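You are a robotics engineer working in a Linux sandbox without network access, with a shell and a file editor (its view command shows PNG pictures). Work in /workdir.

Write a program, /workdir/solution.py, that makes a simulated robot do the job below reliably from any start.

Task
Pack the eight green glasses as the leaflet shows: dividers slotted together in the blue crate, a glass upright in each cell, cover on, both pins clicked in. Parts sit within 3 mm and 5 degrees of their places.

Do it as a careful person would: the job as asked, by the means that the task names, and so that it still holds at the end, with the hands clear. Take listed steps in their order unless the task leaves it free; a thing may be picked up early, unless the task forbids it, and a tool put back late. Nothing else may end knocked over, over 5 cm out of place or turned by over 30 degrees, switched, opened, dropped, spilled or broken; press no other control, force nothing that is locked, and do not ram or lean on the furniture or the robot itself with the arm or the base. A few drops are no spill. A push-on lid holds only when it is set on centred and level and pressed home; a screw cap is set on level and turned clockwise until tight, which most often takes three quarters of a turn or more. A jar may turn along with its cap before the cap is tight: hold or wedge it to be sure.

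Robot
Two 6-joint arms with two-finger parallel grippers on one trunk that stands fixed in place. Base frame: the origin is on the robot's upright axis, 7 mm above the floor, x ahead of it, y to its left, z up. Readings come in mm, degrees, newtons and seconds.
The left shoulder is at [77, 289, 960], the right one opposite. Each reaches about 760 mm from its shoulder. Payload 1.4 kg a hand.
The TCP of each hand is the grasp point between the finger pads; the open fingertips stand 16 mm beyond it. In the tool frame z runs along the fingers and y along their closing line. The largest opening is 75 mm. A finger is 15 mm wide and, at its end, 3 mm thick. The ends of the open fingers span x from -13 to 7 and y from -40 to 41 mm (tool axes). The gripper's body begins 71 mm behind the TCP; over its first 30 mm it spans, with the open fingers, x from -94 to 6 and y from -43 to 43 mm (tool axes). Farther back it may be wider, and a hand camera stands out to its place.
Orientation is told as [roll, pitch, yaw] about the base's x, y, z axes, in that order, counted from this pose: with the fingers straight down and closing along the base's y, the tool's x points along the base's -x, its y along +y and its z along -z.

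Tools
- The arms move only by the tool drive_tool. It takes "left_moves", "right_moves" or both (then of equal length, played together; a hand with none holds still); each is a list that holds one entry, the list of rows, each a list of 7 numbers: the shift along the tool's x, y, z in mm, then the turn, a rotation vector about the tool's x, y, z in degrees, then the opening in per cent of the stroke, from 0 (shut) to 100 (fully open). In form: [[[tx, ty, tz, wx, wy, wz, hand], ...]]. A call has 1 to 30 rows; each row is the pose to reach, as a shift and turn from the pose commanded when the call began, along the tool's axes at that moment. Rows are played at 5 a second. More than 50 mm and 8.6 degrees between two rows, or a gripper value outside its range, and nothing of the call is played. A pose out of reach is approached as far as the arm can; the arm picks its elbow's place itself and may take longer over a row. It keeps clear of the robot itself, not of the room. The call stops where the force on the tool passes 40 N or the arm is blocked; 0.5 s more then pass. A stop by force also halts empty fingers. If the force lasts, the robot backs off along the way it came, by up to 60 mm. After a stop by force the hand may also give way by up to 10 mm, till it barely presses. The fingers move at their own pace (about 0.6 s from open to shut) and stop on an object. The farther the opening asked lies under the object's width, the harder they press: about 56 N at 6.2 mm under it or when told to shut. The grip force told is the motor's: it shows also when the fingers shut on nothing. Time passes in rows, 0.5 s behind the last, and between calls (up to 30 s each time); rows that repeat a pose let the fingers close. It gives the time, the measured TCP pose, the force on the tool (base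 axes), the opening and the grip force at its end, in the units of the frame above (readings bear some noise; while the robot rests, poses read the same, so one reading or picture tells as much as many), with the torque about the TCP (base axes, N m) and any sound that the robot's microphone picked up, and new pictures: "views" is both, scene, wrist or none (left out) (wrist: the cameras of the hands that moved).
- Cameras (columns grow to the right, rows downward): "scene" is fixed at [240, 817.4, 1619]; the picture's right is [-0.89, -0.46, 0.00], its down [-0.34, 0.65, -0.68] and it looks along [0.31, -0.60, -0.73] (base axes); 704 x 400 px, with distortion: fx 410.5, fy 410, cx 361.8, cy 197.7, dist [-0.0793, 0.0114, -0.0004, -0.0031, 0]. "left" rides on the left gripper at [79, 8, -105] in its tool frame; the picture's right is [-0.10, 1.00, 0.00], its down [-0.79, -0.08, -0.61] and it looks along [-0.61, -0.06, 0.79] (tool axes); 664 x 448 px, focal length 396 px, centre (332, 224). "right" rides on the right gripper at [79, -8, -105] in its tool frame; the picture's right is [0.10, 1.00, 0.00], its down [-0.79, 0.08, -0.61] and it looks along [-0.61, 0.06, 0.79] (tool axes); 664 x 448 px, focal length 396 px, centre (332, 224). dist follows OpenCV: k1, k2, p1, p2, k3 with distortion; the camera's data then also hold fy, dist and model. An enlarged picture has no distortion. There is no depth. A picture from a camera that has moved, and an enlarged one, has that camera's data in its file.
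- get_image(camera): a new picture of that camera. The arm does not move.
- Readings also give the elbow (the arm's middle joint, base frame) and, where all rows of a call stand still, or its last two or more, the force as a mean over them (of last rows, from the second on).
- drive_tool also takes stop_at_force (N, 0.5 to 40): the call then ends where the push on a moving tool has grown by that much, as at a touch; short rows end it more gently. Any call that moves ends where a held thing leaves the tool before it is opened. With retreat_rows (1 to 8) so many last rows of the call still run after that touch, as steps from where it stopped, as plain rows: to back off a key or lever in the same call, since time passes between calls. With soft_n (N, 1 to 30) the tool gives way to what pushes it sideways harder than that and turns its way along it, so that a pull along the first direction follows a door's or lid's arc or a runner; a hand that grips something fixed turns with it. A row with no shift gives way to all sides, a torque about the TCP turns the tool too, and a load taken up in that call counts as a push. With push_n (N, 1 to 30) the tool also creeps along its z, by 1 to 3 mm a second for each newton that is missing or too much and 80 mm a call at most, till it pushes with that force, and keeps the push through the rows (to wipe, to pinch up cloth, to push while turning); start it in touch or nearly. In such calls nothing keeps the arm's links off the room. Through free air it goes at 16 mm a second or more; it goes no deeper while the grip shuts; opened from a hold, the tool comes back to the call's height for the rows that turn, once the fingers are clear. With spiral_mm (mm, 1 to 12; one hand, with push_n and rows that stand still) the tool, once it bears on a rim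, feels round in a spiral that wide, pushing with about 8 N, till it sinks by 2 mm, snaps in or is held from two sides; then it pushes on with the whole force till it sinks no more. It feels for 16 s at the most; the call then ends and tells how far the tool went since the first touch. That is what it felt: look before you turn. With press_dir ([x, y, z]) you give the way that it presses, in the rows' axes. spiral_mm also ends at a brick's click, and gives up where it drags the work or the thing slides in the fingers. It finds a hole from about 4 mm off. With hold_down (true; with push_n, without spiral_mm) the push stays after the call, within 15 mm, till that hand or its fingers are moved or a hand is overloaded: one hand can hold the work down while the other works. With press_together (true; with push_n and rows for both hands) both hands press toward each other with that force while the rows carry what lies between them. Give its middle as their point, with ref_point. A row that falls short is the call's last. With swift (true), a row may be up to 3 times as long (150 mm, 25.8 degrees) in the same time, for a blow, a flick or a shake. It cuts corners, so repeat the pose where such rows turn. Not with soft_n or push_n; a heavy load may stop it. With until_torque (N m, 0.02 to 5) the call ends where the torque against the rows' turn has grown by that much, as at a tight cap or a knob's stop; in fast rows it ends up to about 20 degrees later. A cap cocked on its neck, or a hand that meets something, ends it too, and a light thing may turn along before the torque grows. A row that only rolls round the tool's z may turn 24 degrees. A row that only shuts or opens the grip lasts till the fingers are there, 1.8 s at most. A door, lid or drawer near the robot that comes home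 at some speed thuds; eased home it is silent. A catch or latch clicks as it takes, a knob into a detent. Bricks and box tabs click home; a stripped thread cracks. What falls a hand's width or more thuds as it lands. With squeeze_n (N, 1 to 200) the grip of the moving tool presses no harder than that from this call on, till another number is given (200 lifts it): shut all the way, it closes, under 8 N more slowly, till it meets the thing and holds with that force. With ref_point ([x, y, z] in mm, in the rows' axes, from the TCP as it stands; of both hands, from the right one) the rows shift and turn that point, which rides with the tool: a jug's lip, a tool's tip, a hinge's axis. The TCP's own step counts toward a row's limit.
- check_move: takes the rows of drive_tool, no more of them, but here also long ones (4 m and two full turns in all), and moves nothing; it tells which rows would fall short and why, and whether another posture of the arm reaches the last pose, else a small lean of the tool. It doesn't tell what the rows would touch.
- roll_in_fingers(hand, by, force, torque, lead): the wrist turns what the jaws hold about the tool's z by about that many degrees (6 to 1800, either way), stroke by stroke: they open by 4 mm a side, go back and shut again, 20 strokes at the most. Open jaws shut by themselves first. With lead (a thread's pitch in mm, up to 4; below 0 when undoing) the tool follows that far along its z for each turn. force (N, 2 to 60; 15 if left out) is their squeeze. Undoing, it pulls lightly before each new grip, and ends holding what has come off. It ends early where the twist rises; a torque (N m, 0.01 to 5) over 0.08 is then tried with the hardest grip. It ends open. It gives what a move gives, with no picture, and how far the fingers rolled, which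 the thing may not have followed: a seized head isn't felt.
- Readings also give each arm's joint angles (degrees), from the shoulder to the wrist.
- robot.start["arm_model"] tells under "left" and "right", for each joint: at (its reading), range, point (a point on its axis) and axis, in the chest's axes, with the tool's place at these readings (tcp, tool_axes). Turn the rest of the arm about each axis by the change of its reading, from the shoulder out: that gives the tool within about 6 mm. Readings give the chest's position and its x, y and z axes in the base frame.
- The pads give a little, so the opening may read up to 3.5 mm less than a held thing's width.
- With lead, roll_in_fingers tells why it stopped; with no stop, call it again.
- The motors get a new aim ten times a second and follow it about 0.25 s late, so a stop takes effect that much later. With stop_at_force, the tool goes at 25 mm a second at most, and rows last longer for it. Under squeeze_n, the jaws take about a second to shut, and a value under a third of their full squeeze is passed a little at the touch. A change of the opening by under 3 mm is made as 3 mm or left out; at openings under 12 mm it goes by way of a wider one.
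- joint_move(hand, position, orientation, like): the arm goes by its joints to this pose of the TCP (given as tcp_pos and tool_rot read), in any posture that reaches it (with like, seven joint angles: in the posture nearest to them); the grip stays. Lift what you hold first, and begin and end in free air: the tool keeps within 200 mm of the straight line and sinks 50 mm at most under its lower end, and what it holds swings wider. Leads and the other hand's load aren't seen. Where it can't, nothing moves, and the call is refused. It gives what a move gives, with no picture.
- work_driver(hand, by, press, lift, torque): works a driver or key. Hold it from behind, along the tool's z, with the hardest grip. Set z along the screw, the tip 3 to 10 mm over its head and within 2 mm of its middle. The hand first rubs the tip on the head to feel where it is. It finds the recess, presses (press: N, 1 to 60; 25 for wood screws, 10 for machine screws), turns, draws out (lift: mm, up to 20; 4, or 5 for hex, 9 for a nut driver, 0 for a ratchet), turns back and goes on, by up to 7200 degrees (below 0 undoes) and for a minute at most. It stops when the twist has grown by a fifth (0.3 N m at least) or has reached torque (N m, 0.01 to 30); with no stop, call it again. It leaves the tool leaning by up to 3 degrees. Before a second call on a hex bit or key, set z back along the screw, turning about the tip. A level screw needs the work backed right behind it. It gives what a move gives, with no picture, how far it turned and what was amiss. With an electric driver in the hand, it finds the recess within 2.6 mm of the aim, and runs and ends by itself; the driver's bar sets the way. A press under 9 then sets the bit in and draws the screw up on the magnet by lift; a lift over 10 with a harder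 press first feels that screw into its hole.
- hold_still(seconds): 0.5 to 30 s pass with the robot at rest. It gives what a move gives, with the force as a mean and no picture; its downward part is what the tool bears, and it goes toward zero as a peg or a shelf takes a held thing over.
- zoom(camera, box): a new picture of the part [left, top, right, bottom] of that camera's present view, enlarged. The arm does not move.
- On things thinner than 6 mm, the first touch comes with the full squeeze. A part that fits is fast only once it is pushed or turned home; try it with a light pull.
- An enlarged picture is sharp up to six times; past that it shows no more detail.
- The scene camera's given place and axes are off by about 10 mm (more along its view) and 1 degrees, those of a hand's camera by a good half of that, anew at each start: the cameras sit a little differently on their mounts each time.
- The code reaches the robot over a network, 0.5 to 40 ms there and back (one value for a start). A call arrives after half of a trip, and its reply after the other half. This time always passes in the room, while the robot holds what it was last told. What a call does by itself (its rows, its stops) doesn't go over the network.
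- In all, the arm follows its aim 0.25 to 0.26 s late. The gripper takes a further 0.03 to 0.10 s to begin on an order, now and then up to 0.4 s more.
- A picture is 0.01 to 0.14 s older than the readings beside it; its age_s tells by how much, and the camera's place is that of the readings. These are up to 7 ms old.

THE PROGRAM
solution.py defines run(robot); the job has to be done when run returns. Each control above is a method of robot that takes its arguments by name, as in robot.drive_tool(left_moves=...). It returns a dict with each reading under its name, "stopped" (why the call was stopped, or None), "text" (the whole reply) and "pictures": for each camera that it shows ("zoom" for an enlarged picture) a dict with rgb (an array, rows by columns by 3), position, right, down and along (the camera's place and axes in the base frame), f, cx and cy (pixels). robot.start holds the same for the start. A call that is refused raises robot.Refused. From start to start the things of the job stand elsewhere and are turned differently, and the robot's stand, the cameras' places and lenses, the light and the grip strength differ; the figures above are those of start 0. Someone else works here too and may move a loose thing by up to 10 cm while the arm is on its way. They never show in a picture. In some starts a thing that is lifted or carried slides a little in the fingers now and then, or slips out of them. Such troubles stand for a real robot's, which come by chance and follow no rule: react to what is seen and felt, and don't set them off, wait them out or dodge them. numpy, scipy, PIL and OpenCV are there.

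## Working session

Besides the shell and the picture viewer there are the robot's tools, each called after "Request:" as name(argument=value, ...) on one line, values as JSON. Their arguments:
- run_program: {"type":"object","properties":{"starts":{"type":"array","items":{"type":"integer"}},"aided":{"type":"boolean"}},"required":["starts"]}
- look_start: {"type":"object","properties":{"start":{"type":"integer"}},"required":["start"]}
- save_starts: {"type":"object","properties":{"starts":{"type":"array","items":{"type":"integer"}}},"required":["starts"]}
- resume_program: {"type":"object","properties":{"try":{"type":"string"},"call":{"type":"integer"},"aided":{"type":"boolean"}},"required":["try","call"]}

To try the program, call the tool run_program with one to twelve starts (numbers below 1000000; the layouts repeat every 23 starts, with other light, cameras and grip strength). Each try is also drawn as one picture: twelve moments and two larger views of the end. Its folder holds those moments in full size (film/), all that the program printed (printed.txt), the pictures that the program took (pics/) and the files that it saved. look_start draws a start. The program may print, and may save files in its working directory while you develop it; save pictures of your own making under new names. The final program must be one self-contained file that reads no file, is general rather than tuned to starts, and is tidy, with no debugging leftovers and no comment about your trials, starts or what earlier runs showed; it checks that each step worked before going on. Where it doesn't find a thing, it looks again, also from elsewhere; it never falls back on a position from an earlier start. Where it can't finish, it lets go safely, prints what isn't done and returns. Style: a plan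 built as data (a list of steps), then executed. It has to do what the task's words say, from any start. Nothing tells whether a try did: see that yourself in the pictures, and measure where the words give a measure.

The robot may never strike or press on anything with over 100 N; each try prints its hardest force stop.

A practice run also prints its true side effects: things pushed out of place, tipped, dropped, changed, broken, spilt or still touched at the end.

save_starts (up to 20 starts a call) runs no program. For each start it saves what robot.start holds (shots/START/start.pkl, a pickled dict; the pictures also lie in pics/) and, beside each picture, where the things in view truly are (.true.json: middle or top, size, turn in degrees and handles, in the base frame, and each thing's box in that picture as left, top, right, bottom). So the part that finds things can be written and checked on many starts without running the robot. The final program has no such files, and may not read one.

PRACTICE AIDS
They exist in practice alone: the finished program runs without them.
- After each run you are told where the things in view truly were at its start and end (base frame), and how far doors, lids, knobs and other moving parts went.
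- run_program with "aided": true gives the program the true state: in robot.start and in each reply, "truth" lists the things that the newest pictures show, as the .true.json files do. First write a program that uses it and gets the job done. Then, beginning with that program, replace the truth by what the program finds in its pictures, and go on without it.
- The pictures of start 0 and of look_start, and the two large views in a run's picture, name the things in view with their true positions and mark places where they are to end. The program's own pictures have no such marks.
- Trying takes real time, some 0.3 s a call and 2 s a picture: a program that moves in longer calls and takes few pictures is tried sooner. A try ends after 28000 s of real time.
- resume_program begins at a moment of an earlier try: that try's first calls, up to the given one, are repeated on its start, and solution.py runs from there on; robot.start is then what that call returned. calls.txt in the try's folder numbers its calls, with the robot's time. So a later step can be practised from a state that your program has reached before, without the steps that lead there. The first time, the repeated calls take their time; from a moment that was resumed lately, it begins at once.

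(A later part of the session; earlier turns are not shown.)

```bash
cd /workdir && cat src/_head.py src/a_kin.py src/b_shapes.py
```

```text
"""Packs eight glasses: dividers into the crate, a glass into each cell, cover on, both pins in."""
import copy
import itertools
import math
from collections import namedtuple
from dataclasses import dataclass
from functools import lru_cache

import cv2
import numpy as np
from scipy import ndimage
from scipy.optimize import linear_sum_assignment
from scipy.spatial.transform import Rotation

# ---------------------------------------------------------------- geometry

UP = np.array([0.0, 0.0, 1.0])
FINGERS_DOWN = np.diag([-1.0, 1.0, -1.0])


def unit(v):
    v = np.asarray(v, float)
    return v / (np.linalg.norm(v, axis=-1, keepdims=True) + 1e-12)


def turn(vector):
    """Rotation matrix of a rotation vector in degrees."""
    return cv2.Rodrigues(np.radians(np.asarray(vector, float)))[0]


def turn_of(matrix):
    """Rotation vector in degrees of a rotation matrix."""
    return Rotation.from_matrix(matrix[:3, :3]).as_rotvec(degrees=True)


def pose(place=(0, 0, 0), axes=None):
    frame = np.eye(4)
    frame[:3, 3] = place
    if axes is not None:
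        frame[:3, :3] = axes
    return frame


def shift(x=0.0, y=0.0, z=0.0):
    return pose((x, y, z))


def spin(x=0.0, y=0.0, z=0.0):
    return pose(axes=turn((x, y, z)))


def inverse(frame):
    return pose(-frame[:3, :3].T @ frame[:3, 3], frame[:3, :3].T)


def apply(frame, points):
    return np.asarray(points, float) @ frame[:3, :3].T + frame[:3, 3]


def wrap(angle, period=360.0):
    return (angle + period / 2) % period - period / 2


def heading(frame):
    return math.degrees(math.atan2(frame[1, 0], frame[0, 0]))


def tilt(frame):
    return math.degrees(math.acos(np.clip(frame[2, 2], -1, 1)))


def levelled(frame):
    return pose(frame[:3, 3]) @ spin(z=heading(frame))


def facing(frame, other):
    """The frame, or its twin half a turn round, whichever points the other's way."""
    return frame if frame[:3, 0] @ other[:3, 0] >= 0 else frame * [-1, -1, 1, 1]


def axes_of(rpy):
    return Rotation.from_euler('xyz', rpy, degrees=True).as_matrix() @ FINGERS_DOWN


def rpy_of(frame):
    return Rotation.from_matrix(frame[:3, :3] @ FINGERS_DOWN).as_euler('xyz', degrees=True)


# ---------------------------------------------------------------- kinematics
# Joints, in degrees: bearing, shoulder, elbow, wrist pitch, wrist yaw, roll.

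HANDS = ('left', 'right')
ARM_FOOT = {'left': np.array([60.0, 300.0, 960.0]), 'right': np.array([60.0, -300.0, 960.0])}
SHOULDER, UPPER_ARM, FOREARM, WRIST, TOOL_SIDE, TOOL_LENGTH = 20.0, 264.0, 252.24, 74.0, 44.0, 166.3
ELBOW_BEND = 13.76
JOINT_LOW = np.array([-148.0, -88.0, 2.0, -88.0, -88.0, -118.0])
JOINT_HIGH = np.array([148.0, 118.0, 175.0, 88.0, 88.0, 118.0])


def chain(hand, q):
    """Tool pose, a point on each joint's axis and the axes themselves."""
    a, s, e, p, w, r = np.radians(q)
    out = np.array([math.cos(a), math.sin(a), 0.0])
    side = np.array([-out[1], out[0], 0.0])

    def link(angle):
        return out * math.sin(angle) + UP * math.cos(angle)

    shoulder = ARM_FOOT[hand] + SHOULDER * out
    elbow = shoulder + UPPER_ARM * link(s)
    wrist = elbow + FOREARM * link(s + e - math.radians(ELBOW_BEND))
    along, across = link(s + e + p), link(s + e + p + math.pi / 2)
    palm = wrist + WRIST * along
    z = along * math.cos(w) - side * math.sin(w)
    y = side * math.cos(w) + along * math.sin(w)
    x, y = across * math.cos(r) + y * math.sin(r), y * math.cos(r) - across * math.sin(r)
    tool = pose(palm + TOOL_SIDE * x + TOOL_LENGTH * z, np.array([x, y, z]).T)
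    return (tool, np.array([ARM_FOOT[hand], shoulder, elbow, wrist, palm, palm]),
            np.array([UP, side, side, side, across, z]))


def forward(hand, q):
    return chain(hand, q)[0]


def backward(hand, tools, offsets=np.zeros(6)):
    """Joints for one or many tool poses, and the room (degrees) left to the nearest limit."""
    x, y, z, place = (tools[..., :3, k] for k in range(4))
    palm = place - TOOL_SIDE * x - TOOL_LENGTH * z - ARM_FOOT[hand]
    a = np.arctan2(palm[..., 1], palm[..., 0])
    c, s = np.cos(a), np.sin(a)
    pitch = np.arctan2(z[..., 0] * c + z[..., 1] * s, z[..., 2]) % (2 * np.pi)
    w = np.arcsin(np.clip(z[..., 0] * s - z[..., 1] * c, -1, 1))
    r = np.arctan2(x[..., 1] * c - x[..., 0] * s, y[..., 1] * c - y[..., 0] * s)
    out = np.hypot(palm[..., 0], palm[..., 1]) - SHOULDER - WRIST * np.sin(pitch)
    high = palm[..., 2] - WRIST * np.cos(pitch)
    cosine = (out ** 2 + high ** 2 - UPPER_ARM ** 2 - FOREARM ** 2) / (2 * UPPER_ARM * FOREARM)
    bend = np.arccos(np.clip(cosine, -1, 1))
    shoulder = np.arctan2(out, high) - np.arctan2(FOREARM * np.sin(bend), UPPER_ARM + FOREARM * np.cos(bend))
    elbow = bend + math.radians(ELBOW_BEND)
    q = np.degrees(np.stack([a, shoulder, elbow, pitch - shoulder - elbow, w, r], -1)) - offsets
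    room = np.minimum(q - JOINT_LOW, JOINT_HIGH - q).min(-1)
    stretch = np.where(cosine < 1, np.degrees(bend), (1 - cosine) * 100) - offsets[2] - 12.0
    return q, np.minimum(room, stretch)

# ---------------------------------------------------------------- shapes
# A shape tells which of its edges an eye sees. An edge sample is a point, the edge's direction,
# the side on which its cue is the stronger, and that cue.

Edges = namedtuple('Edges', 'points along side cue')
ANY, BRIGHT, BLUE, YELLOW, RED, GREEN, RIM = range(7)
CUE_WEIGHTS = np.array([[0, 0, 0, 0], [0.58, 0.58, 0.58, 0], [-0.8, 0, 0.8, 0], [0.4, 0.3, -0.7, 0],
                        [0.6, -0.3, -0.3, 0], [0, 0, 0, 1], [0, 0, 0, 1]], np.float32)


def join(groups):
    return Edges(*(np.concatenate(column) for column in zip(*groups)))


def keep(edges, chosen):
    return Edges(*(column[chosen] for column in edges))


def line(start, end, side, cue, step=4.5):
    start, end = np.array(start, float), np.array(end, float)
    count = max(1, round(np.linalg.norm(end - start) / step))
    points = start + np.outer((np.arange(count) + 0.5) / count, end - start)
    return Edges(points, np.tile(unit(end - start), (count, 1)), np.tile(side, (count, 1)), np.full(count, cue))


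def circle(centre, radius, sign, cue, count):
    angle = (np.arange(count) + 0.5) * 2 * np.pi / count
    out = np.stack([np.cos(angle), np.sin(angle), 0 * angle], 1)
    return Edges(centre + radius * out, np.cross(UP, out), sign * out, np.full(count, cue))


def mirrored(edges, *axes):
    for axis in axes:
        flip = 1 - 2 * np.eye(3)[axis]
        edges = join([edges, Edges(edges.points * flip, edges.along * flip, edges.side * flip, edges.cue)])
    return edges


def corners(low, high):
    return np.array(list(itertools.product(*zip(low, high))), float)


def unhidden(edges, eye, blocks):
    """The edge samples whose line of sight passes through none of the boxes."""
    sight = unit(eye - edges.points)[:, None] + 1e-9
    near = (blocks[:, 0] + 0.05 - edges.points[:, None]) / sight
    far = (blocks[:, 1] - 0.05 - edges.points[:, None]) / sight
    enter, leave = np.minimum(near, far).max(-1), np.maximum(near, far).min(-1)
    return keep(edges, ~(leave > np.maximum(enter, 0) + 0.1).any(1))


def paired(*blocks):
    """Boxes (low, high) and their twins half a turn round."""
    blocks = np.array(blocks, float)
    return np.sort(np.concatenate([blocks, blocks * [-1, -1, 1]]), axis=1)


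def placed(shape, frame):
    """The shape as it lies at this frame."""
    def edges_seen(eye):
        edges = shape(apply(inverse(frame), eye))
        return Edges(apply(frame, edges.points), edges.along @ frame[:3, :3].T, edges.side @ frame[:3, :3].T, edges.cue)
    return edges_seen


class Boxy:
    """Straight edges, hidden by the part's own boxes."""

    def __init__(self, edges, blocks):
        self.edges, self.blocks = edges, blocks

    def __call__(self, eye):
        return unhidden(self.edges, eye, self.blocks)


class Plate:
    """The silhouette of an anticlockwise (x, z) outline with some thickness along y."""

    def __init__(self, outline, half, cue):
        points = np.array([(x, 0.0, z) for x, z in outline])
        ahead = np.roll(points, -1, 0)
        normals = unit(np.cross([0, 1, 0], ahead - points))
        thick = np.array([0.0, half, 0.0])
        groups, faces = [], []
        for start, end, normal, before in zip(points, ahead, normals, np.roll(normals, 1, 0)):
            step = 4.0 if abs(normal[2]) > 0.9 else 2.0
            for side in (thick, -thick):
                groups.append(line(start + side, end + side, -normal - unit(side), cue, step))
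                faces += [(normal, unit(side))] * len(groups[-1].cue)
            if np.cross(normal, before)[1] > 0:
                in_slot = abs(start[0]) < points[:, 0].max() - 5  # there the plate's own shade lies behind
                groups.append(line(start - thick * 0.6, start + thick * 0.6, -normal - before,
                                   BRIGHT if in_slot else cue, 0.3 * half))
                faces += [(normal, before)] * len(groups[-1].cue)
        self.edges, self.faces = join(groups), np.array(faces)

    def __call__(self, eye):
        facing = np.einsum('nkj,nj->nk', self.faces, eye - self.edges.points)
        return keep(self.edges, facing.prod(1) < 0)


def limbs(low, high, eye, cue, step):
    """The two contour lines of a cone between the (z, radius) pairs."""
    slope = (high[1] - low[1]) / (high[0] - low[0])
    cosine = (low[1] + slope * (eye[2] - low[0])) / (math.hypot(eye[0], eye[1]) + 1e-9)
    found = []
    for sign in (1, -1) if abs(cosine) < 1 else ():
        angle = math.atan2(eye[1], eye[0]) + sign * math.acos(cosine)
        out = np.array([math.cos(angle), math.sin(angle), 0.0])
        found.append(line(out * low[1] + UP * low[0], out * high[1] + UP * high[0], -out, cue, step))
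    return found


class Turned:
    """The silhouette of an opaque body with a (z, radius) profile."""

    def __init__(self, profile, cue):
        self.profile, self.cue = np.array(profile, float), cue
        self.rings = join([circle(UP * z, r, -1, cue, int(r * 4)) for z, r in profile])
        self.levels = np.arange(profile[0][0], profile[-1][0] + 0.01, 0.5)
        self.radii = np.interp(self.levels, *self.profile.T)

    def __call__(self, eye):
        groups = [self.rings]
        for low, high in zip(self.profile[:-1], self.profile[1:]):
            groups += limbs(low, high, eye, self.cue, 1.5) if high[0] - low[0] > 1 else []
        edges = join(groups)
        depths = np.array([0.7, 1.5, 2.5, 4, 6, 8, 11, 14, 18, 22, 27, 32, 38])
        passed = edges.points[:, None] + unit(eye - edges.points)[:, None] * np.r_[depths, -depths][:, None]
        inside = np.hypot(passed[..., 0], passed[..., 1]) < np.interp(passed[..., 2], *self.profile.T, 0, 0) - 0.08
        return keep(edges, ~inside.any(1))


# The crate's frame is at the middle of its underside, x along its length.
CRATE_LENGTH, CRATE_BODY, CRATE_WIDTH = 165.5, 135.5, 67.3
INNER_LENGTH, INNER_WIDTH, LIP = 126.4, 58.4, 2.2
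FLOOR, FLANGE_LOW, LEDGE, CRATE_TOP = 4.0, 24.2, 36.0, 46.0
HOLE = 152.4


def crate_shapes():
    flange = mirrored(join([
        line((CRATE_LENGTH, 0, LEDGE), (CRATE_LENGTH, CRATE_WIDTH - 2, LEDGE), UP, ANY),
        line((CRATE_BODY + 2, CRATE_WIDTH, LEDGE), (CRATE_LENGTH - 2, CRATE_WIDTH, LEDGE), UP, ANY, 3),
        line((CRATE_LENGTH, 0, FLANGE_LOW), (CRATE_LENGTH, CRATE_WIDTH - 2, FLANGE_LOW), UP, ANY, 8),
        line((CRATE_BODY + 2, CRATE_WIDTH, FLANGE_LOW), (CRATE_LENGTH - 2, CRATE_WIDTH, FLANGE_LOW), UP, ANY, 6),
        line((CRATE_LENGTH, CRATE_WIDTH, FLANGE_LOW + 2), (CRATE_LENGTH, CRATE_WIDTH, LEDGE - 2), UP, ANY)]), 0, 1)
    holes = mirrored(circle(np.array([HOLE, 0, LEDGE]), 4.25, 1, BRIGHT, 12), 0)
    lip = mirrored(join([
        line((INNER_LENGTH, 8, CRATE_TOP), (INNER_LENGTH, INNER_WIDTH - 2, CRATE_TOP), (1, 0, 0), BRIGHT, 5),
        line((8, INNER_WIDTH, CRATE_TOP), (56, INNER_WIDTH, CRATE_TOP), (0, 1, 0), BRIGHT, 5),
        line((72, INNER_WIDTH, CRATE_TOP), (124, INNER_WIDTH, CRATE_TOP), (0, 1, 0), BRIGHT, 5),
        line((INNER_LENGTH + LIP, 0, CRATE_TOP), (INNER_LENGTH + LIP, 56, CRATE_TOP), (-1, 0, 0), BRIGHT, 10),
        line((0, INNER_WIDTH + LIP, CRATE_TOP), (124, INNER_WIDTH + LIP, CRATE_TOP), (0, -1, 0), BRIGHT, 10)]), 0, 1)
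    floor = mirrored(join([
        line((INNER_LENGTH, 10, FLOOR), (INNER_LENGTH, INNER_WIDTH - 6, FLOOR), (-1, 0, 0), BRIGHT, 7),
        line((10, INNER_WIDTH, FLOOR), (54, INNER_WIDTH, FLOOR), (0, -1, 0), BRIGHT, 7),
        line((74, INNER_WIDTH, FLOOR), (120, INNER_WIDTH, FLOOR), (0, -1, 0), BRIGHT, 7)]), 0, 1)
    walls = paired(((INNER_LENGTH, -CRATE_WIDTH, FLANGE_LOW), (CRATE_LENGTH, CRATE_WIDTH, LEDGE)),
                   ((INNER_LENGTH, -CRATE_WIDTH, 0), (CRATE_BODY, CRATE_WIDTH, LEDGE)),
                   ((-CRATE_BODY, INNER_WIDTH, 0), (CRATE_BODY, CRATE_WIDTH, LEDGE)),
                   ((INNER_LENGTH, -INNER_WIDTH - LIP, 0), (INNER_LENGTH + LIP, INNER_WIDTH + LIP, CRATE_TOP)),
                   ((-INNER_LENGTH - LIP, INNER_WIDTH, 0), (INNER_LENGTH + LIP, INNER_WIDTH + LIP, CRATE_TOP)))
    return (Boxy(join([flange, holes, lip, floor]), walls), Boxy(join([flange, holes, lip]), walls),
            Boxy(keep(flange, abs(flange.points[:, 1]) > 26), np.r_[walls, paired(((-134, -66, 0), (134, 66, 77)))]))


EMPTY_CRATE, CRATE_RIM, CRATE_FLANGES = crate_shapes()

# The other parts' frames are also at the middle of their undersides; the pin's is at its tip.
BOARD = 8.0
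LONG_HALF, SHORT_HALF, DIVIDER_HEIGHT, PITCH = 126.0, 58.0, 40.0, 64.0
COVER_LENGTH, COVER_WIDTH, COVER_HEIGHT, TAB, TAB_WIDTH = 133.8, 66.1, 40.7, 3.9, 22.1
HANDLE_LENGTH, HANDLE_TOP = 34.1, 64.5
GLASS_HEIGHT, GLASS_RADIUS = 66.0, 24.5
PIN_PROFILE = [(0, 2.6), (1.9, 3.9), (16.3, 3.9), (16.31, 9.5), (19.8, 9.5), (22.9, 8), (34.5, 8), (38.1, 10.55),
               (41.8, 10.55), (42.8, 9.5)]
PIN_SHAFT, PIN_LENGTH = 16.3, 42.5


def divider_shape(half, slots, slots_up):
    edge = [(half, 36), (half - 2, 40)]
    for x in slots:
        edge += [(x + 3.8, 40), (x + 1.8, 36), (x + 1.8, 19.5), (x - 1.8, 19.5), (x - 1.8, 36), (x - 3.8, 40)]
    outline = [(2 - half, 0), (half - 2, 0), (half, 2)] + edge + [(2 - half, 40), (-half, 36), (-half, 2)]
    return Plate(outline if slots_up else [(-x, DIVIDER_HEIGHT - z) for x, z in outline], 1.5, YELLOW)


def divider_top(half):
    """The lit upper face, which is what shows of a divider in the crate."""
    edges = mirrored(line((8, 1.5, DIVIDER_HEIGHT), (half - 6, 1.5, DIVIDER_HEIGHT), (0, -1, 0), BRIGHT, 5), 0, 1)
    edges = keep(edges, abs(edges.points[:, 0] % PITCH - PITCH / 2) < 26)
    return lambda eye: edges


def cover_shape():
    edges = mirrored(join([
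        line((0, COVER_WIDTH, COVER_HEIGHT), (COVER_LENGTH - 1, COVER_WIDTH, COVER_HEIGHT), (0, -1, 0), BRIGHT),
        line((COVER_LENGTH, 0, COVER_HEIGHT), (COVER_LENGTH, COVER_WIDTH - 1, COVER_HEIGHT), (-1, 0, 0), BRIGHT),
        line((CRATE_LENGTH, 0, TAB), (CRATE_LENGTH, TAB_WIDTH - 1, TAB), UP, ANY, 3),
        line((COVER_LENGTH + 2, TAB_WIDTH, TAB), (CRATE_LENGTH - 1, TAB_WIDTH, TAB), UP, ANY)]), 0, 1)
    holes = mirrored(circle(np.array([HOLE, 0, TAB]), 4.55, 1, BRIGHT, 12), 0)
    body = Boxy(join([edges, holes]),
                np.array([[(-COVER_LENGTH, -COVER_WIDTH, 0), (COVER_LENGTH, COVER_WIDTH, COVER_HEIGHT)],
                          [(-HANDLE_LENGTH, -7, COVER_HEIGHT), (HANDLE_LENGTH, 7, HANDLE_TOP)]]))
    handle = Plate([(-HANDLE_LENGTH, 44.3), (HANDLE_LENGTH, 44.3), (HANDLE_LENGTH, HANDLE_TOP),
                    (-HANDLE_LENGTH, HANDLE_TOP)], 6.4, BLUE)
    return lambda eye: join([body(eye), handle(eye)])


GLASS_RIM = circle(UP * GLASS_HEIGHT, 23.3, 1, RIM, 48)
GLASS_FLOOR, GLASS_FOOT = circle(UP * 10.5, 19.6, -1, GREEN, 28), circle(UP * 0, 21.8, -1, ANY, 28)


def glass_shape(eye):
    """The rim, the floor as far as it shows through the mouth, and the contour of wall and foot."""
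    through = GLASS_FLOOR.points + (eye - GLASS_FLOOR.points) * (GLASS_HEIGHT - 10.5) / max(eye[2] - 10.5, 1)
    outer = ((GLASS_FOOT.points - eye) * GLASS_FOOT.side).sum(1) > 0.06 * eye[2]
    return join([GLASS_RIM, keep(GLASS_FLOOR, np.hypot(through[:, 0], through[:, 1]) < 20),
                 keep(GLASS_FOOT, outer == (eye[2] > 0))] + limbs((4, 22), (58, 24.3), eye, ANY, 6))


# One finger's outline in the tool frame, y counted outward from its pad.
FINGER_FRONT = np.array([(4.6, 0, 15.3), (4.6, 2.9, 16), (7.0, 5.5, -10.4), (7.7, 6.7, -17.4), (10.7, 16.8, -49.7),
                         (11.4, 19.6, -56.5), (12.4, 19.4, -67)])
FINGER_BACK = np.array([(4.6, 0, 15.3), (-4.6, 0, 15.3), (-10.2, 0, 11.1), (-21.8, 0, -3.7), (-43.5, 0, -37.7),
                        (-62, 0, -63)])
STROKE = 75.0


def finger_edges(width):
    groups = [line(a, b, (0, 1, 1), BRIGHT, 0.5 if k == 0 else 1.5)
              for k, (a, b) in enumerate(zip(FINGER_FRONT[:4], FINGER_FRONT[1:5]))]
    groups += [line(a, b, (-1, -1, 1), BRIGHT, 1.5) for a, b in zip(FINGER_BACK[:4], FINGER_BACK[1:5])]
    edges = join(groups)
    return mirrored(edges._replace(points=edges.points + [0, width / 2, 0]), 1)


def gripper_hulls(width):
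    """Convex pieces of the gripper that its own camera sees."""
    pieces = [np.r_[FINGER_FRONT[:4], FINGER_BACK[:4]], np.r_[FINGER_FRONT[3:], FINGER_BACK[3:], [(12.4, 0, -67)]]]
    hulls = [(piece + [0, width / 2, 0]) * [1, sign, 1] for piece in pieces for sign in (1, -1)]
    return hulls + [corners((-20, width / 2 - 36, -80), (12.6, width / 2 + 19, -67.5)),
                    corners((-20, -35, -85), (13.4, 44, -77))]


@lru_cache(maxsize=None)
def gripper_balls(width):
    """The hand as balls (x, y, z, radius) in the tool frame."""
    balls = []
    for z in (15, 10, 4, -4, -12, -22, -35, -50, -65):
        front, thick = (np.interp(-z, -FINGER_FRONT[1:, 2], FINGER_FRONT[1:, k]) for k in (0, 1))
        back = np.interp(-z, -FINGER_BACK[1:, 2], FINGER_BACK[1:, 0])
        balls += [(x, sign * (width / 2 + y), z, 0) for x in (front, (2 * front + back) / 3, back)
                  for y in (0, thick) for sign in (1, -1)]
    balls += [(x, y, -82, 15) for x in (-82, -42, 0) for y in (-32, 0, 32)]
    return np.array(balls + [(92, 0, -120, 26), (50, 0, -135, 15), (-44, 0, -125, 32), (-44, 0, -166, 36)])
```

```bash
cd /workdir && cat src/b_things.py src/c_vision.py
```

```text
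# ---------------------------------------------------------------- kinds of things

def grips(places, leans):
    """Tool poses on a thing: at these (x, z) places, closing along its y and leaning camera-down about that line."""
    return np.array([shift(x, 0, z) @ spin(y=-lean) @ pose(axes=FINGERS_DOWN) for x, z in places for lean in leans])


def bite(tools, depth):
    """The same grips, drawn back till the fingertips reach `depth` under each place."""
    lowest = (tools[:, 2, :3] @ FINGER_BACK.T).min(1)
    return np.array([tool @ shift(z=(depth + low) / -tool[2, 2]) for tool, low in zip(tools, lowest)])


def ring(levels, count=8):
    return np.concatenate([circle(UP * z, radius, 1, ANY, count).points for z, radius in levels])


def lattice(low, high, step=34.0):
    return np.array(list(itertools.product(*(np.linspace(a, b, 1 + math.ceil((b - a) / step))
                                             for a, b in zip(low, high)))))


def box(length, width, low, high):
    return (-length, -width, low), (length, width, high)


@dataclass(eq=False)
class Kind:
    """What a sort of thing looks like, how much room it takes and how it is handled."""
    name: str
    count: int
    shape: object
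    bulk: list
    grips: np.ndarray
    width: float  # between the fingers
    weight: float
    entry: float  # how far over its seat it meets the seat's rim
    lift: float  # how far it goes straight up and down
    round: bool = False
    opaque: np.ndarray = None  # the corners of what can't be seen through, where that is not all of it

    def __post_init__(self):
        self.hull = np.concatenate([ring([(low[2], high[0]), (high[2], high[0])], 12) if self.round
                                    else lattice(low, high) for low, high in self.bulk])
        self.opaque = self.hull if self.opaque is None else self.opaque
        self.middle = (self.hull.min(0) + self.hull.max(0)) / 2
        self.twins = np.array([spin(z=angle) for angle in range(0, 360, 10 if self.round else 180)])
        self.holds = self.twins[:, None] @ self.grips


def divider(name, count, half, slots, slots_up, offsets):
    return Kind(name, count, divider_shape(half, slots, slots_up), [box(half, 1.5, 0, DIVIDER_HEIGHT)],
                bite(grips([(x, DIVIDER_HEIGHT - 8) for x in offsets], range(-30, 41, 5)), 8),
                width=3, weight=half / 300, entry=CRATE_TOP - FLOOR, lift=62)


LONG = divider('long divider', 1, LONG_HALF, (PITCH, 0, -PITCH), True, (-38, -28, 26, 36))
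SHORT = divider('short divider', 3, SHORT_HALF, (0,), False, (-36, -28, -20))
GLASS = Kind('glass', 8, glass_shape, [box(GLASS_RADIUS, GLASS_RADIUS, 0, GLASS_HEIGHT)],
             grips([(0, GLASS_HEIGHT - 8)], range(-30, 66, 5)) @ shift(1.5, 0, -3.5),
             width=48.5, weight=1.6, entry=CRATE_TOP - FLOOR, lift=85, round=True)
COVER = Kind('cover', 1, cover_shape(),
             [box(COVER_LENGTH, COVER_WIDTH, 0, COVER_HEIGHT), box(CRATE_LENGTH, TAB_WIDTH, 0, TAB),
              box(HANDLE_LENGTH, 7, COVER_HEIGHT, HANDLE_TOP)],
             bite(grips([(x, HANDLE_TOP - 10) for x in (-12, 0, 12)], range(-30, 46, 5)), 9),
             width=14, weight=2.0, entry=CRATE_TOP - LEDGE, lift=55,
             opaque=corners(*box(HANDLE_LENGTH, 7, COVER_HEIGHT, HANDLE_TOP)))
PIN = Kind('pin', 2, Turned(PIN_PROFILE, RED), [box(10.5, 10.5, PIN_SHAFT, PIN_LENGTH), box(4, 4, 0, PIN_SHAFT)],
           grips([(0, 29)], (-55, -15, 0, 15, 30, 40, 45, 50, 55, 60, 75, 90, 105, 125, -75, -90, -105, -125))
           @ shift(1, 0, -8),
           width=19, weight=0.1, entry=PIN_SHAFT, lift=62, round=True)
CRATE = Kind('crate', 1, EMPTY_CRATE, [box(CRATE_BODY, CRATE_WIDTH, 0, FLOOR), *EMPTY_CRATE.blocks],
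             shift(y=(INNER_WIDTH + CRATE_WIDTH) / 2) @ bite(grips([(-30, 28), (30, 28)], range(-30, 41, 10)), 12),
             width=9, weight=4.4, entry=0, lift=25)


class Thing:
    def __init__(self, kind, frame):
        if kind.round:
            frame = frame @ spin(z=math.degrees(math.atan2(frame[2, 1], frame[2, 0])))  # its y is level
        self.kind, self.frame = kind, frame
        self.seat = None  # its pose in the crate's frame, once it is there

    @property
    def middle(self):
        return apply(self.frame, self.kind.middle)

    @property
    def hull(self):
        return apply(self.frame, self.kind.hull)

    def contains(self, point):
        size = np.maximum(self.kind.hull.max(0) - self.kind.middle, 14) * 1.1
        return (abs(apply(inverse(self.frame), point) - self.kind.middle) < size).all()

# ---------------------------------------------------------------- pictures

Fit = namedtuple('Fit', 'frame share count spread')


class Picture:
    """A white-balanced picture from a hand's camera, whose pose in the room is `eye`."""

    def __init__(self, data, eye, gains):
        self.rgb = np.asarray(data['rgb'])
        self.focal, self.centre = data['f'], np.array([data['cx'], data['cy']]) - 0.5
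        self.eye, self.gains = eye, np.float32(gains)
        self.clear = np.zeros(self.rgb.shape[:2], np.uint8)
        self.clear[3:-3, 3:-3] = 1

    def project(self, points):
        seen = apply(inverse(self.eye), points)
        return seen[..., :2] / np.maximum(seen[..., 2:], 5.0) * self.focal + self.centre

    def rays(self, pixels):
        flat = (np.asarray(pixels, float) - self.centre) / self.focal
        return unit(np.concatenate([flat, np.ones_like(flat[..., :1])], -1) @ self.eye[:3, :3].T)

    def hide(self, hulls, margin=5):
        """Marks what lies behind these convex bodies as not seen."""
        for hull in hulls:
            outline = cv2.convexHull(np.round(self.project(hull)).astype(np.int32))
            cv2.fillConvexPoly(self.clear, outline, 0)
            cv2.polylines(self.clear, [outline], True, 0, 2 * margin)

    def without(self, hulls):
        other = copy.copy(self)
        other.clear = self.clear.copy()
        other.hide(hulls)
        return other

    def scale(self, point):
        """Pixels to a millimetre at this point."""
        return self.focal / max(np.linalg.norm(point - self.eye[:3, 3]), 60)

    def sees(self, points):
        return sample(self.clear, self.project(points), cv2.INTER_NEAREST) > 0

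    def colours(self, pixels):
        """Red, green, blue and the glasses' tint at these pixels."""
        rgb = sample(as_float(self), pixels)
        red, green, blue = np.moveaxis(np.log(rgb + 10), -1, 0)
        return np.concatenate([rgb, 200 * np.clip(green - np.maximum(red, (red + blue) / 2), 0, 1)[..., None]], -1)


@lru_cache(maxsize=6)
def as_float(picture):
    return picture.rgb * picture.gains


@lru_cache(maxsize=40)
def mask(picture, colour):
    """Where the picture has this colour."""
    red, green, blue = cv2.split(cv2.log(cv2.GaussianBlur(as_float(picture), (0, 0), 0.8) + 10))
    if colour == 'blue':
        found = (blue - red > 0.33) & (blue - green > 0.13)
    elif colour == 'yellow':
        found = (green - blue > 0.36) & (red - green > -0.09) & (red - green < 0.45)
    elif colour == 'red':
        found = (red - green > 0.5) & (green - blue < 0.3)
    elif colour == 'teal':
        found = (green - red > 0.3) & (green - blue < 0.35 * (green - red)) & (blue - green < 0.1)
    else:
        found = (green - red > 0.1) & (green - (red + blue) / 2 > 0.09) & (green - blue > 0.35 * (green - red))
    return found.astype(np.uint8)


def sample(image, pixels, how=cv2.INTER_LINEAR):
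    pixels = np.asarray(pixels, np.float32)
    if not pixels.size:
        return np.zeros(pixels.shape[:-1] + image.shape[2:], image.dtype)
    rows = pixels.reshape(len(pixels) if pixels.ndim > 2 else 1, -1, 2)
    return cv2.remap(image, rows, None, how).reshape(pixels.shape[:-1] + image.shape[2:])


def seek_edges(picture, shape, frame, reach):
    """Looks across each visible edge of the shape for that edge in the picture.

    Gives the points whose edge was found, its pixel, normal and cue there, and how many were sought.
    """
    edges = shape(apply(inverse(frame), picture.eye[:3, 3]))
    edges = keep(edges, picture.sees(apply(frame, edges.points)))
    if len(edges.cue) < 4:
        return None
    pixels = picture.project(apply(frame, edges.points))
    along = unit(picture.project(apply(frame, edges.points + 0.1 * edges.along)) - pixels)
    normal = along[:, ::-1] * [-1, 1]
    normal[((picture.project(apply(frame, edges.points + 0.1 * edges.side)) - pixels) * normal).sum(1) < 0] *= -1
    rim = int(np.clip(3.6 * picture.focal / np.linalg.norm(apply(frame, edges.points[0]) - picture.eye[:3, 3]), 4, 14))
    offsets = np.arange(-round(2 * reach) - rim, round(2 * reach) + rim + 1) / 2
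    spots = pixels[:, None] + normal[:, None] * offsets[:, None]
    profile = sum(picture.colours(spots + k * along[:, None]) for k in (-1.2, 0, 1.2)) / 3

    level = profile[..., :3].mean((1, 2), keepdims=True) + 1
    profile[..., :3] = (profile[..., :3] / level) ** 2.2 * level / 2.2  # blur is even only in linear light

    def moved(by):
        return profile[:, rim + by:profile.shape[1] - rim + by]

    step = moved(2) - moved(-2)
    strength = np.einsum('nmc,nc->nm', step, CUE_WEIGHTS[edges.cue])
    strength[edges.cue == ANY] = np.linalg.norm(step[edges.cue == ANY, :, :3], axis=2)
    if RIM in edges.cue:
        core = np.mean([moved(k) for k in range(-(rim // 3), rim // 3 + 1)], 0)
        strength[edges.cue == RIM] = (core - (moved(rim) + moved(-rim)) / 2)[edges.cue == RIM, :, 3]
    offsets = offsets[rim:-rim]
    middle = strength[:, 1:-1]
    peaks = (middle >= strength[:, :-2]) & (middle > strength[:, 2:]) & (middle > 7)
    merit = np.sqrt(np.where(peaks, middle, 0)) * np.exp(-0.5 * (offsets[1:-1] / reach) ** 2)
    outside = np.einsum('nmc,nc->nm', moved(-4), CUE_WEIGHTS[edges.cue] * (edges.cue == YELLOW)[:, None])
    merit /= 1 + (np.maximum(outside[:, 1:-1], 0) / 15) ** 2
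    found = np.flatnonzero(peaks.any(1))
    best = merit[found].argmax(1) + 1
    before, top, after = (strength[found, best + k] for k in (-1, 0, 1))
    offset = offsets[best] + 0.25 * (before - after) / (before - 2 * top + after)
    return (edges.points[found], pixels[found] + normal[found] * offset[:, None], normal[found],
            edges.cue[found], len(pixels))


def nudge(change):
    return pose(change[:3], turn(change[3:]))


def difference(frame, other):
    """Shift and turn that lead from one frame to the other, in the first one's axes."""
    step = inverse(frame) @ other
    return np.r_[step[:3, 3], np.degrees(cv2.Rodrigues(step[:3, :3])[0].ravel())]


def misfit(picture, frame, points, pixels, normal):
    """How far the edges lie from where they were found, and how that changes with the frame."""
    local = inverse(picture.eye) @ frame
    seen = apply(local, points)
    scale = picture.focal / seen[:, 2:]
    error = ((pixels - seen[:, :2] * scale - picture.centre) * normal).sum(1)
    slope = np.c_[normal, -(normal * seen[:, :2]).sum(1) / seen[:, 2]] * scale @ local[:3, :3]
    return error, np.c_[slope, np.radians(np.cross(points, slope))]


def fit(pictures, shape, guess, freedom, reaches=(12, 7, 4, 2.5), start=None):
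    """Moves the shape onto its edges in the pictures; `freedom` is how far the guess may be off."""
    frame = guess if start is None else start
    prior = np.diag(1 / np.square([*freedom, 0.25]))  # the last unknown is how far edges bleed, in pixels
    for reach in reaches:
        found = [(p, seek_edges(p, shape, frame, reach)) for p in pictures]
        found = [(p, edges) for p, edges in found if edges]
        if not found:
            return Fit(guess, 0.0, 0, np.linalg.inv(prior)[:6, :6])
        signed, bleed = np.concatenate([edges[3] != ANY for _, edges in found]), 0.0
        for _ in range(4):
            error, slope = map(np.concatenate, zip(*(misfit(p, frame, *edges[:3]) for p, edges in found)))
            slope, left = np.c_[slope, signed], error - bleed * signed
            weighted = slope.T / (1 + (3 * left / reach) ** 2) ** 2 * (2.5 / reach) ** 2
            spread = np.linalg.inv(weighted @ slope + prior)
            *change, bleed = spread @ (weighted @ error - prior @ np.r_[difference(guess, frame), 0])
            frame = frame @ nudge(change)
    count = int((abs(left) < 0.4 * reach).sum())
    return Fit(frame, count / sum(edges[4] for _, edges in found), count, spread[:6, :6])


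def refit(picture, shape, guess, slack, freedom, start=None):
    """Fits a shape whose edges may be `slack` mm from the guess."""
    reach = max(slack * picture.scale(guess[:3, 3]), 4)
    return fit([picture], shape, guess, freedom, np.geomspace(reach, 2.5, 2 + int(2 * math.log(reach / 2.5))), start)
```

```bash
cd /workdir && cat src/d_arm.py src/e_find.py
```

```text
# ---------------------------------------------------------------- one arm

class Trouble(Exception):
    """A step did not go as planned."""


STIFFNESS = np.radians([80.0, 80.0, 80.0, 10.0, 10.0, 10.0])  # N m per degree
FRICTION = np.array([0.2, 0.33, 0.22, 0.16, 0.18, 0.18])  # degrees by which each joint trails its command
# What makes the hand lie elsewhere than it is read: the foot's shift and tilt, the joints' offsets,
# the sag of three joints under their load, the first joint's play and the fingers' seat.
USUAL_ERRORS = np.r_[np.zeros(11), 0.03, 0.05, 0.25, -0.75, np.zeros(6)]
ERROR_SPREAD = np.r_[[5.0] * 3, [0.6] * 2, [1.0] * 3, [3.0] * 3, 0.02, 0.03, 0.15, 0.3, [1.0] * 3, [0.4] * 3]
Sighting = namedtuple('Sighting', 'joints lag crate weight')


def weight_torques(hand, joints):
    """The arm's own weight on shoulder, elbow and wrist, in N m."""
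    _, at, axes = chain(hand, joints)
    places = np.array([(at[1] + at[2]) / 2, (at[2] + at[3]) / 2, 0.25 * at[3] + 0.75 * at[4] - 55 * axes[4],
                       at[4] + 55 * axes[5]])
    weights = np.array([1.47, 0.98, 0.47, 1.1]) * 0.00981
    out = np.array([axes[1, 1], -axes[1, 0], 0.0])
    return np.array([weights[k:] @ (places[k:] - at[k + 1]) @ out for k in range(3)])


def true_pose(hand, joints, lag, errors):
    true = joints + errors[5:11] + np.clip(lag, -0.35, 0.35) * np.r_[errors[14], [-0.08] * 5]
    true[1:4] += errors[11:14] * weight_torques(hand, joints)
    foot = pose(ARM_FOOT[hand] + errors[:3], turn((errors[3], errors[4], 0))) @ pose(-ARM_FOOT[hand])
    return foot @ forward(hand, true) @ nudge(errors[15:])


def camera_pose(data):
    left, _, right = np.linalg.svd(np.array([data['right'], data['down'], data['along']]).T)
    return pose(data['position'], left @ right)


def eased(length):
    """Shares of a way that is `length` full rows long, with a gentle start and end."""
    steps = np.r_[0.4, np.ones(max(0, math.ceil(length - 1.1))), 0.5, 0.2] if length > 0.6 else np.ones(1)
    return np.cumsum(steps) / steps.sum()


class Arm:
    """Moves one hand to true poses in the room and takes its pictures."""

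    def __init__(self, robot, hand):
        self.robot, self.hand = robot, hand
        self.errors, self.room = USUAL_ERRORS.copy(), np.eye(4)
        self.read(robot.start)
        self.aim, self.opening = self.reading, self.width
        self.told_mount = inverse(self.reading) @ camera_pose(robot.start['pictures'][hand])
        self.mount = self.told_mount
        self.greys = []
        self.held, self.hold = None, np.eye(4)

    def read(self, reply):
        self.reading = pose(reply[self.hand + '_tcp_pos'], axes_of(reply[self.hand + '_tool_rot']))
        self.width = reply[self.hand + '_gripper_width']
        self.heard = reply.get('text', '')

    @property
    def joints(self):
        return backward(self.hand, self.reading)[0]

    @property
    def lag(self):
        return backward(self.hand, self.aim)[0] - self.joints

    @property
    def tool(self):
        return self.room @ true_pose(self.hand, self.joints, self.lag, self.errors)

    def tool_at(self, joints):
        return self.room @ true_pose(self.hand, joints, np.zeros(6), self.errors)

    def reach(self, tools):
        """Roughly the joints for many true poses, and the room left to the arm's limits."""
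        foot = self.room @ pose(ARM_FOOT[self.hand] + self.errors[:3], turn((*self.errors[3:5], 0)))
        offsets = self.errors[5:11] + np.r_[0, self.errors[11:14] * [10, 5, 0.5], 0, 0]
        return backward(self.hand, pose(ARM_FOOT[self.hand]) @ inverse(foot) @ tools, offsets)

    def joints_for(self, goal):
        joints = self.reach(goal)[0]
        for _ in range(3):
            joints = joints + self.reach(goal)[0] - self.reach(self.tool_at(joints))[0]
        return joints

    def jump(self, aim):
        """Goes by the joints, in free air; after it the commanded pose is known exactly."""
        self.read(self.robot.joint_move(hand=self.hand, position=aim[:3, 3].tolist(),
                                        orientation=rpy_of(aim).tolist()))
        self.aim = aim

    def play(self, aims, **options):
        """Commands these poses, one to a row."""
        path = [self.aim]
        for aim in aims:
            start, step = path[-1], difference(path[-1], aim)
            parts = max(1, math.ceil(max(np.linalg.norm(step[:3]) / 48, np.linalg.norm(step[3:]) / 8.3)))
            path += [start @ nudge(step * (k + 1) / parts) for k in range(parts)]
        opening = float(np.clip(100 * self.opening / STROKE, 0, 100))
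        for first in range(1, len(path), 30):
            rows = [difference(self.aim, aim).tolist() + [opening] for aim in path[first:first + 30]]
            reply = self.robot.drive_tool(**{self.hand + '_moves': [rows]}, **options)
            self.read(reply)
            self.aim = path[first:first + 30][-1]
            if reply['stopped']:
                self.aim = self.reading
                raise Trouble(f'the {self.hand} arm was stopped: {reply["stopped"]}')

    def give(self, joints, force, point=(0, 0, 0)):
        """How far the commands must lead the joints for this point of the tool to exert that force."""
        tool, at, axes = chain(self.hand, joints)
        return np.cross(axes, apply(tool, point) - at) @ force / 1000 / STIFFNESS

    def follow(self, way, **options):
        if self.held:
            middle = apply(self.hold, self.held.kind.middle)
            way = [joints + self.give(joints, UP * self.held.kind.weight, middle) for joints in way]
        self.play([forward(self.hand, joints) for joints in way], **options)

    def slide(self, goal, pace=12.0):
        """Goes straight to a true pose, `pace` mm a row, leading each joint by its friction."""
        start = self.tool
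        step = difference(start, goal)
        length = max(np.linalg.norm(step[:3]) / pace, np.linalg.norm(step[3:]) / 5)
        way = np.array([self.joints_for(start @ nudge(step * share)) for share in (0, *eased(length))])
        self.follow(way[1:] + np.clip((way[1:] - way[0]) / 0.1, -1, 1) * FRICTION)

    def settle(self, goal, within=0.8, pace=12.0):
        """Goes to a true pose in free air until the hand, and what it holds, is that near to it sideways."""
        points = apply(self.hold, self.held.kind.hull) if self.held else [(0, 0, 10)]
        extra = np.zeros(3)
        for attempt in range(7):
            misses = apply(goal, points) - apply(self.tool, points)
            if np.hypot(*misses.T[:2]).max() < within + 0.08 * attempt and abs(misses[:, 2].mean()) < 1.5 * within:
                break
            extra += 0.4 * np.clip(misses.mean(0), -3, 3) * (attempt > 0)
            self.slide(pose(extra) @ goal, pace)

    def press(self, force):
        """Presses straight down with about this force."""
        lead = self.give(self.joints, -UP * force, (0, 0, 10))
        start, end = backward(self.hand, self.aim)[0], self.joints + lead + np.clip(lead, -FRICTION, FRICTION)
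        self.follow([start + (end - start) * share for share in (*eased(abs(end - start).max() / 1.2), 1)])

    def grip(self, width, **options):
        rows = 2 + int(abs(width - self.width) / 20)
        self.opening = width
        self.play([self.aim] * rows, **options)

    def picture(self, box=None):
        if box is None:
            data = self.robot.get_image(camera=self.hand)['pictures'][self.hand]
            self.reading = camera_pose(data) @ inverse(self.told_mount)
            grey = np.median(np.asarray(data['rgb'])[-10:, 260:400].reshape(-1, 3), 0) + 1.0
            self.greys.append(grey / grey.mean())
        else:
            data = self.robot.zoom(camera=self.hand, box=box)['pictures']['zoom']
        picture = Picture(data, self.tool @ self.mount, 1 / np.median(self.greys, 0))
        picture.hide([apply(self.tool, hull) for hull in gripper_hulls(self.width)])
        return picture

    def find_fingers(self):
        """Learns from the open fingers' outline how the camera sits on the hand."""
        picture = self.picture()
        picture.eye, picture.clear[:] = self.told_mount, 1
        edges = finger_edges(self.width)
        starts = [pose(self.told_mount[:3, :3] @ offset)
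                  for offset in itertools.product((0, -4, 4), (0, -4, 4), (0, -10, 10))]
        for start in starts:
            found = fit([picture], lambda eye: edges, np.eye(4), (8, 8, 8, 0.3, 0.3, 0.3), (16, 10, 6, 3, 2), start)
            if found.share > 0.82:
                self.mount = inverse(found.frame) @ self.told_mount
                return True
        return False

    def sighting(self, seen, spread):
        """A record of the crate's pose in the camera's frame, from where the arm is now."""
        spread = spread * 0.5 + np.diag([0.3, 0.3, 0.3, 0.06, 0.06, 0.06]) ** 2
        return Sighting(self.joints, self.lag, self.mount @ seen, np.linalg.cholesky(np.linalg.inv(spread)).T)

    def calibrate(self, sightings):
        """Finds the arm's errors with which all sightings show one level crate; gives it and their misses."""
        def seen(errors):
            return [true_pose(self.hand, s.joints, s.lag, errors) @ s.crate for s in sightings]

        first = levelled(seen(self.errors)[-1])

        def crate(x):
            return first @ nudge([*x[-4:-1], 0, 0, x[-1]])

        def misses(x):
            return [difference(facing(crate(x), frame), frame) for frame in seen(USUAL_ERRORS + x[:-4] * ERROR_SPREAD)]

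        def cost(x):
            return np.concatenate([s.weight @ miss for s, miss in zip(sightings, misses(x))] + [x[:-4]])

        def lengths(costs):
            return np.linalg.norm(costs[:6 * len(sightings)].reshape(-1, 6), axis=1)

        x = np.r_[(self.errors - USUAL_ERRORS) / ERROR_SPREAD, np.zeros(4)]
        for robust in (False, False, True, True):
            now = cost(x)
            slopes = np.array([(cost(x + step) - now) / 0.01 for step in 0.01 * np.eye(len(x))]).T
            trust = np.ones(len(now))
            if robust:
                trust[:6 * len(sightings)] = np.repeat(1 / np.hypot(1, lengths(now) / 5), 6)
            x -= np.linalg.lstsq(slopes * trust[:, None], now * trust, rcond=None)[0]
        self.errors = USUAL_ERRORS + x[:-4] * ERROR_SPREAD
        return crate(x), lengths(cost(x))

# ---------------------------------------------------------------- finding things

class Grid:
    """Level cells over the reach of the arms."""

    def __init__(self, cell):
        self.cell, self.corner = cell, np.array([100.0, -900.0])
        self.xy = np.stack(np.meshgrid(np.arange(100, 920, cell), np.arange(-900, 900, cell), indexing='ij'), -1)

    def level(self, height):
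        return np.concatenate([self.xy, np.full(self.xy.shape[:2] + (1,), height)], -1).astype(np.float32)

    def at(self, values, points):
        cells = (np.asarray(points)[..., :2] - self.corner) / self.cell
        return sample(values.astype(np.float32), cells[..., ::-1])

    def flatten(self, picture, image, height):
        """The image as it would lie on a level plane, and where that plane is seen."""
        local = inverse(picture.eye)
        lens = np.array([[picture.focal, 0, picture.centre[0]], [0, picture.focal, picture.centre[1]], [0, 0, 1]])
        warp = lens @ np.c_[local[:3, 1] * self.cell, local[:3, 0] * self.cell, apply(local, [*self.corner, height])]
        flat, seen = (cv2.warpPerspective(np.float32(source), warp, self.xy.shape[1::-1],
                                          flags=cv2.WARP_INVERSE_MAP | cv2.INTER_LINEAR)
                      for source in (image, picture.clear))
        seen *= apply(local, self.level(height))[..., 2] > 0
        return flat * seen, seen


COARSE, FINE = Grid(4.0), Grid(2.0)


def best_fit(fits, enough):
    """The best of these fits, or the first that is good enough."""
    best = None
    for found in fits:
        if best is None or found.share > best.share:
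            best = found
        if best.share > enough:
            break
    return best


def find_crate(picture, table, shape, slack):
    """The best fit of the crate; `slack` is how many degrees the camera may be off."""
    blue, seen = COARSE.flatten(picture, mask(picture, 'blue'), table + 30)
    votes = blue - 0.4 * seen
    spots = np.stack(np.meshgrid(*[np.arange(-50, 51) * COARSE.cell] * 2, indexing='ij'), -1)
    guesses = []
    for yaw in range(0, 180, 6):
        beyond = (abs(spots @ turn((0, 0, yaw))[:2, :2]) - [CRATE_LENGTH, CRATE_WIDTH]).max(-1)
        score = cv2.filter2D(votes, -1, np.float32(2 * (beyond < 0)) - (beyond < 16), borderType=cv2.BORDER_CONSTANT)
        best = np.unravel_index(score.argmax(), score.shape)
        guesses.append((score[best], shift(*COARSE.xy[best], table) @ spin(z=yaw)))
    score, guess = max(guesses, key=lambda pair: pair[0])
    if score < 400:
        return None
    toward = unit(picture.eye[:3, 3] - guess[:3, 3])
    freedom = (40, 40, 40, slack, slack, 10)
    starts = (pose(nearer * toward) @ guess @ shift(along) @ spin(z=yaw)
              for yaw, nearer, along in itertools.product((0, -5, 5), (0, -22, 22), (0, -18, 18)))
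    found = best_fit((fit([picture], shape, guess, freedom, (20, 14, 10, 7, 5, 3.5, 2.5, 2.5), start)
                      for start in starts), 0.86)
    return found if found.share > 0.72 and found.count > 90 else None


def footprint(picture, image, heights):
    """The cells over which the image is set at all these heights, as far as they are seen."""
    layers = [FINE.flatten(picture, image, height) for height in heights]
    return (np.all([(flat > 0.5) | (seen < 0.9) for flat, seen in layers], 0)
            & (np.sum([flat > 0.5 for flat, _ in layers], 0) > len(heights) / 2)).astype(np.uint8)


def patches(cells, least):
    """Middle, heading, length and width of each patch of at least this many cells."""
    count, labels, sizes, _ = cv2.connectedComponentsWithStats(cells)
    for label in range(1, count):
        if sizes[label, cv2.CC_STAT_AREA] >= least:
            middle, (a, b), angle = cv2.minAreaRect(np.float32(FINE.xy[labels == label]))
            yield middle, angle if a > b else angle + 90, max(a, b), min(a, b)


def find_dividers(kind, picture, table):
    yellow = cv2.dilate(mask(picture, 'yellow'), np.ones((3, 3)))
    cells = cv2.dilate(footprint(picture, yellow, table + BOARD + np.array([12, 24, 36])), np.ones((5, 5)))
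    length = 2 * kind.hull[:, 0].max()
    for middle, yaw, seen, _ in patches(cells, 120):
        if 0.55 * length < seen < length + 45:
            guess = shift(*middle, table + BOARD) @ spin(z=yaw)
            yield best_fit((fit([picture], kind.shape, guess @ shift(side * (seen - 8 - length) / 2),
                                (10, 8, 3, 1.5, 0.7, 4)) for side in (0, -1, 1)), 0.85)


def find_covers(kind, picture, table):
    cells = footprint(picture, mask(picture, 'blue'), table + BOARD + np.array([47, 53, 59]))
    for middle, yaw, length, width in patches(cells, 60):
        if 45 < length < 100 and width < 36:
            guess = shift(*middle, table + BOARD) @ spin(z=yaw)
            yield best_fit((fit([picture], kind.shape, guess @ spin(z=off), (8, 8, 5, 2, 2, 6), (16, 11, 7, 4, 2.5))
                            for off in (0, -5, 5)), 0.8)


def find_glasses(kind, picture, table):
    outlines, _ = cv2.findContours(cv2.morphologyEx(mask(picture, 'green'), cv2.MORPH_CLOSE, np.ones((9, 9))),
                                   cv2.RETR_EXTERNAL, cv2.CHAIN_APPROX_SIMPLE)
    green = cv2.drawContours(np.zeros_like(picture.clear), outlines, -1, 1, -1)
    tint = picture.colours(np.stack(np.meshgrid(*map(np.arange, green.shape[::-1])), -1))[..., 3]
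    ridge = cv2.GaussianBlur(np.clip(cv2.morphologyEx(cv2.GaussianBlur(tint, (0, 0), 0.8), cv2.MORPH_TOPHAT,
                                                      np.ones((7, 7))) / 14 - 0.3, 0, 1), (0, 0), 1.5)
    depth = cv2.GaussianBlur(cv2.distanceTransform(footprint(picture, green, table + np.array([20, 40, 60])),
                                                   cv2.DIST_L2, 5), (0, 0), 1.5) * FINE.cell
    stances = [shift(z=33 + lift) for lift in (0, BOARD)]
    stances += [shift(z=38) @ spin(z=way) @ spin(y=lean) for lean in (11, 22) for way in range(0, 360, 30)]
    stances = np.array([shift(x, y) @ stance @ shift(z=-33) for x in range(-12, 13, 2) for y in range(-12, 13, 2)
                        for stance in stances])
    rims, bodies, beside = (np.einsum('nij,mj->nmi', stances[:, :3, :3], points) + stances[:, None, :3, 3] for points in
                            (GLASS_RIM.points[::2], ring([(10, 15)]), ring([(0, 27)])))
    for cell in np.argwhere((depth > 10) & (depth >= ndimage.maximum_filter(depth, 19))):
        foot = np.array([*FINE.xy[tuple(cell)], table])
        score = sum(weight * sample(image, picture.project(points + foot)).mean(1) for weight, image, points in
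                    ((1, ridge, rims), (0.2, green, bodies), (-0.2, green, beside)))
        upright = stances[:, 2, 2] > 0.999
        picks = [np.where(upright, score, -1).argmax(), *np.argsort(np.where(upright, 1, -score))[:3]]
        yield best_fit((fit([picture], kind.shape, pose(foot) @ stances[k],
                            (5, 5, 4, 1, 1, 1) if upright[k] else (7, 7, 3, 8, 8, 1), (6, 4, 2.5, 2.5))
                        for k in picks), 0.8)


PIN_CORE = ring([(2, 2), (9, 2), (40, 9)])


def find_pins(kind, picture, table):
    red = cv2.morphologyEx(mask(picture, 'red'), cv2.MORPH_OPEN, np.ones((3, 3))) * picture.clear
    count, _, sizes, centres = cv2.connectedComponentsWithStats(red)
    for area, ray in zip(sizes[1:, cv2.CC_STAT_AREA], picture.rays(centres[1:])):
        def place(height):
            return picture.eye[:3, 3] + ray * (table + height - picture.eye[2, 3]) / ray[2]

        scale = picture.focal / np.linalg.norm(place(20) - picture.eye[:3, 3])
        if ray[2] < -0.3 and 200 < area / scale ** 2 < 1500:
            lying = [pose(place(15)) @ spin(z=way) @ spin(y=lean) @ shift(z=-27)
                     for way in range(0, 360, 15) for lean in (87, 67, 107)]
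            lying.sort(key=lambda guess: -sample(red, picture.project(apply(guess, PIN_CORE))).mean())
            guesses = [(guess, (4, 5, 5, 10, 8, 1)) for guess in lying[:3]]
            guesses.append((pose(place(34)) @ shift(z=-30), (5, 5, 5, 2, 2, 1)))
            yield best_fit((fit([picture], kind.shape, guess, freedom, (5 * scale, 3 * scale, 3, 2.5))
                            for guess, freedom in guesses), 0.95)


FINDERS = {LONG: find_dividers, SHORT: find_dividers, COVER: find_covers, GLASS: find_glasses, PIN: find_pins}


def find(kind, pictures, table, known=()):
    """The things of this kind that the pictures show besides the known ones, the surest first."""
    scored = []
    for picture in pictures:
        for found in FINDERS[kind](kind, picture, table):
            seen = picture.sees(apply(found.frame, kind.hull)).mean()
            if found.share > 0.55 and found.count > 24 and seen > 0.45:
                scored.append((found.share + 0.5 * seen, found.frame))
    things = []
    for _, frame in sorted(scored, key=lambda pair: -pair[0]):
        thing = Thing(kind, frame)
        if not any(other.contains(thing.middle) for other in [*known, *things] if FINDERS.get(other.kind) is FINDERS[kind]):
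            things.append(thing)
    return things
```

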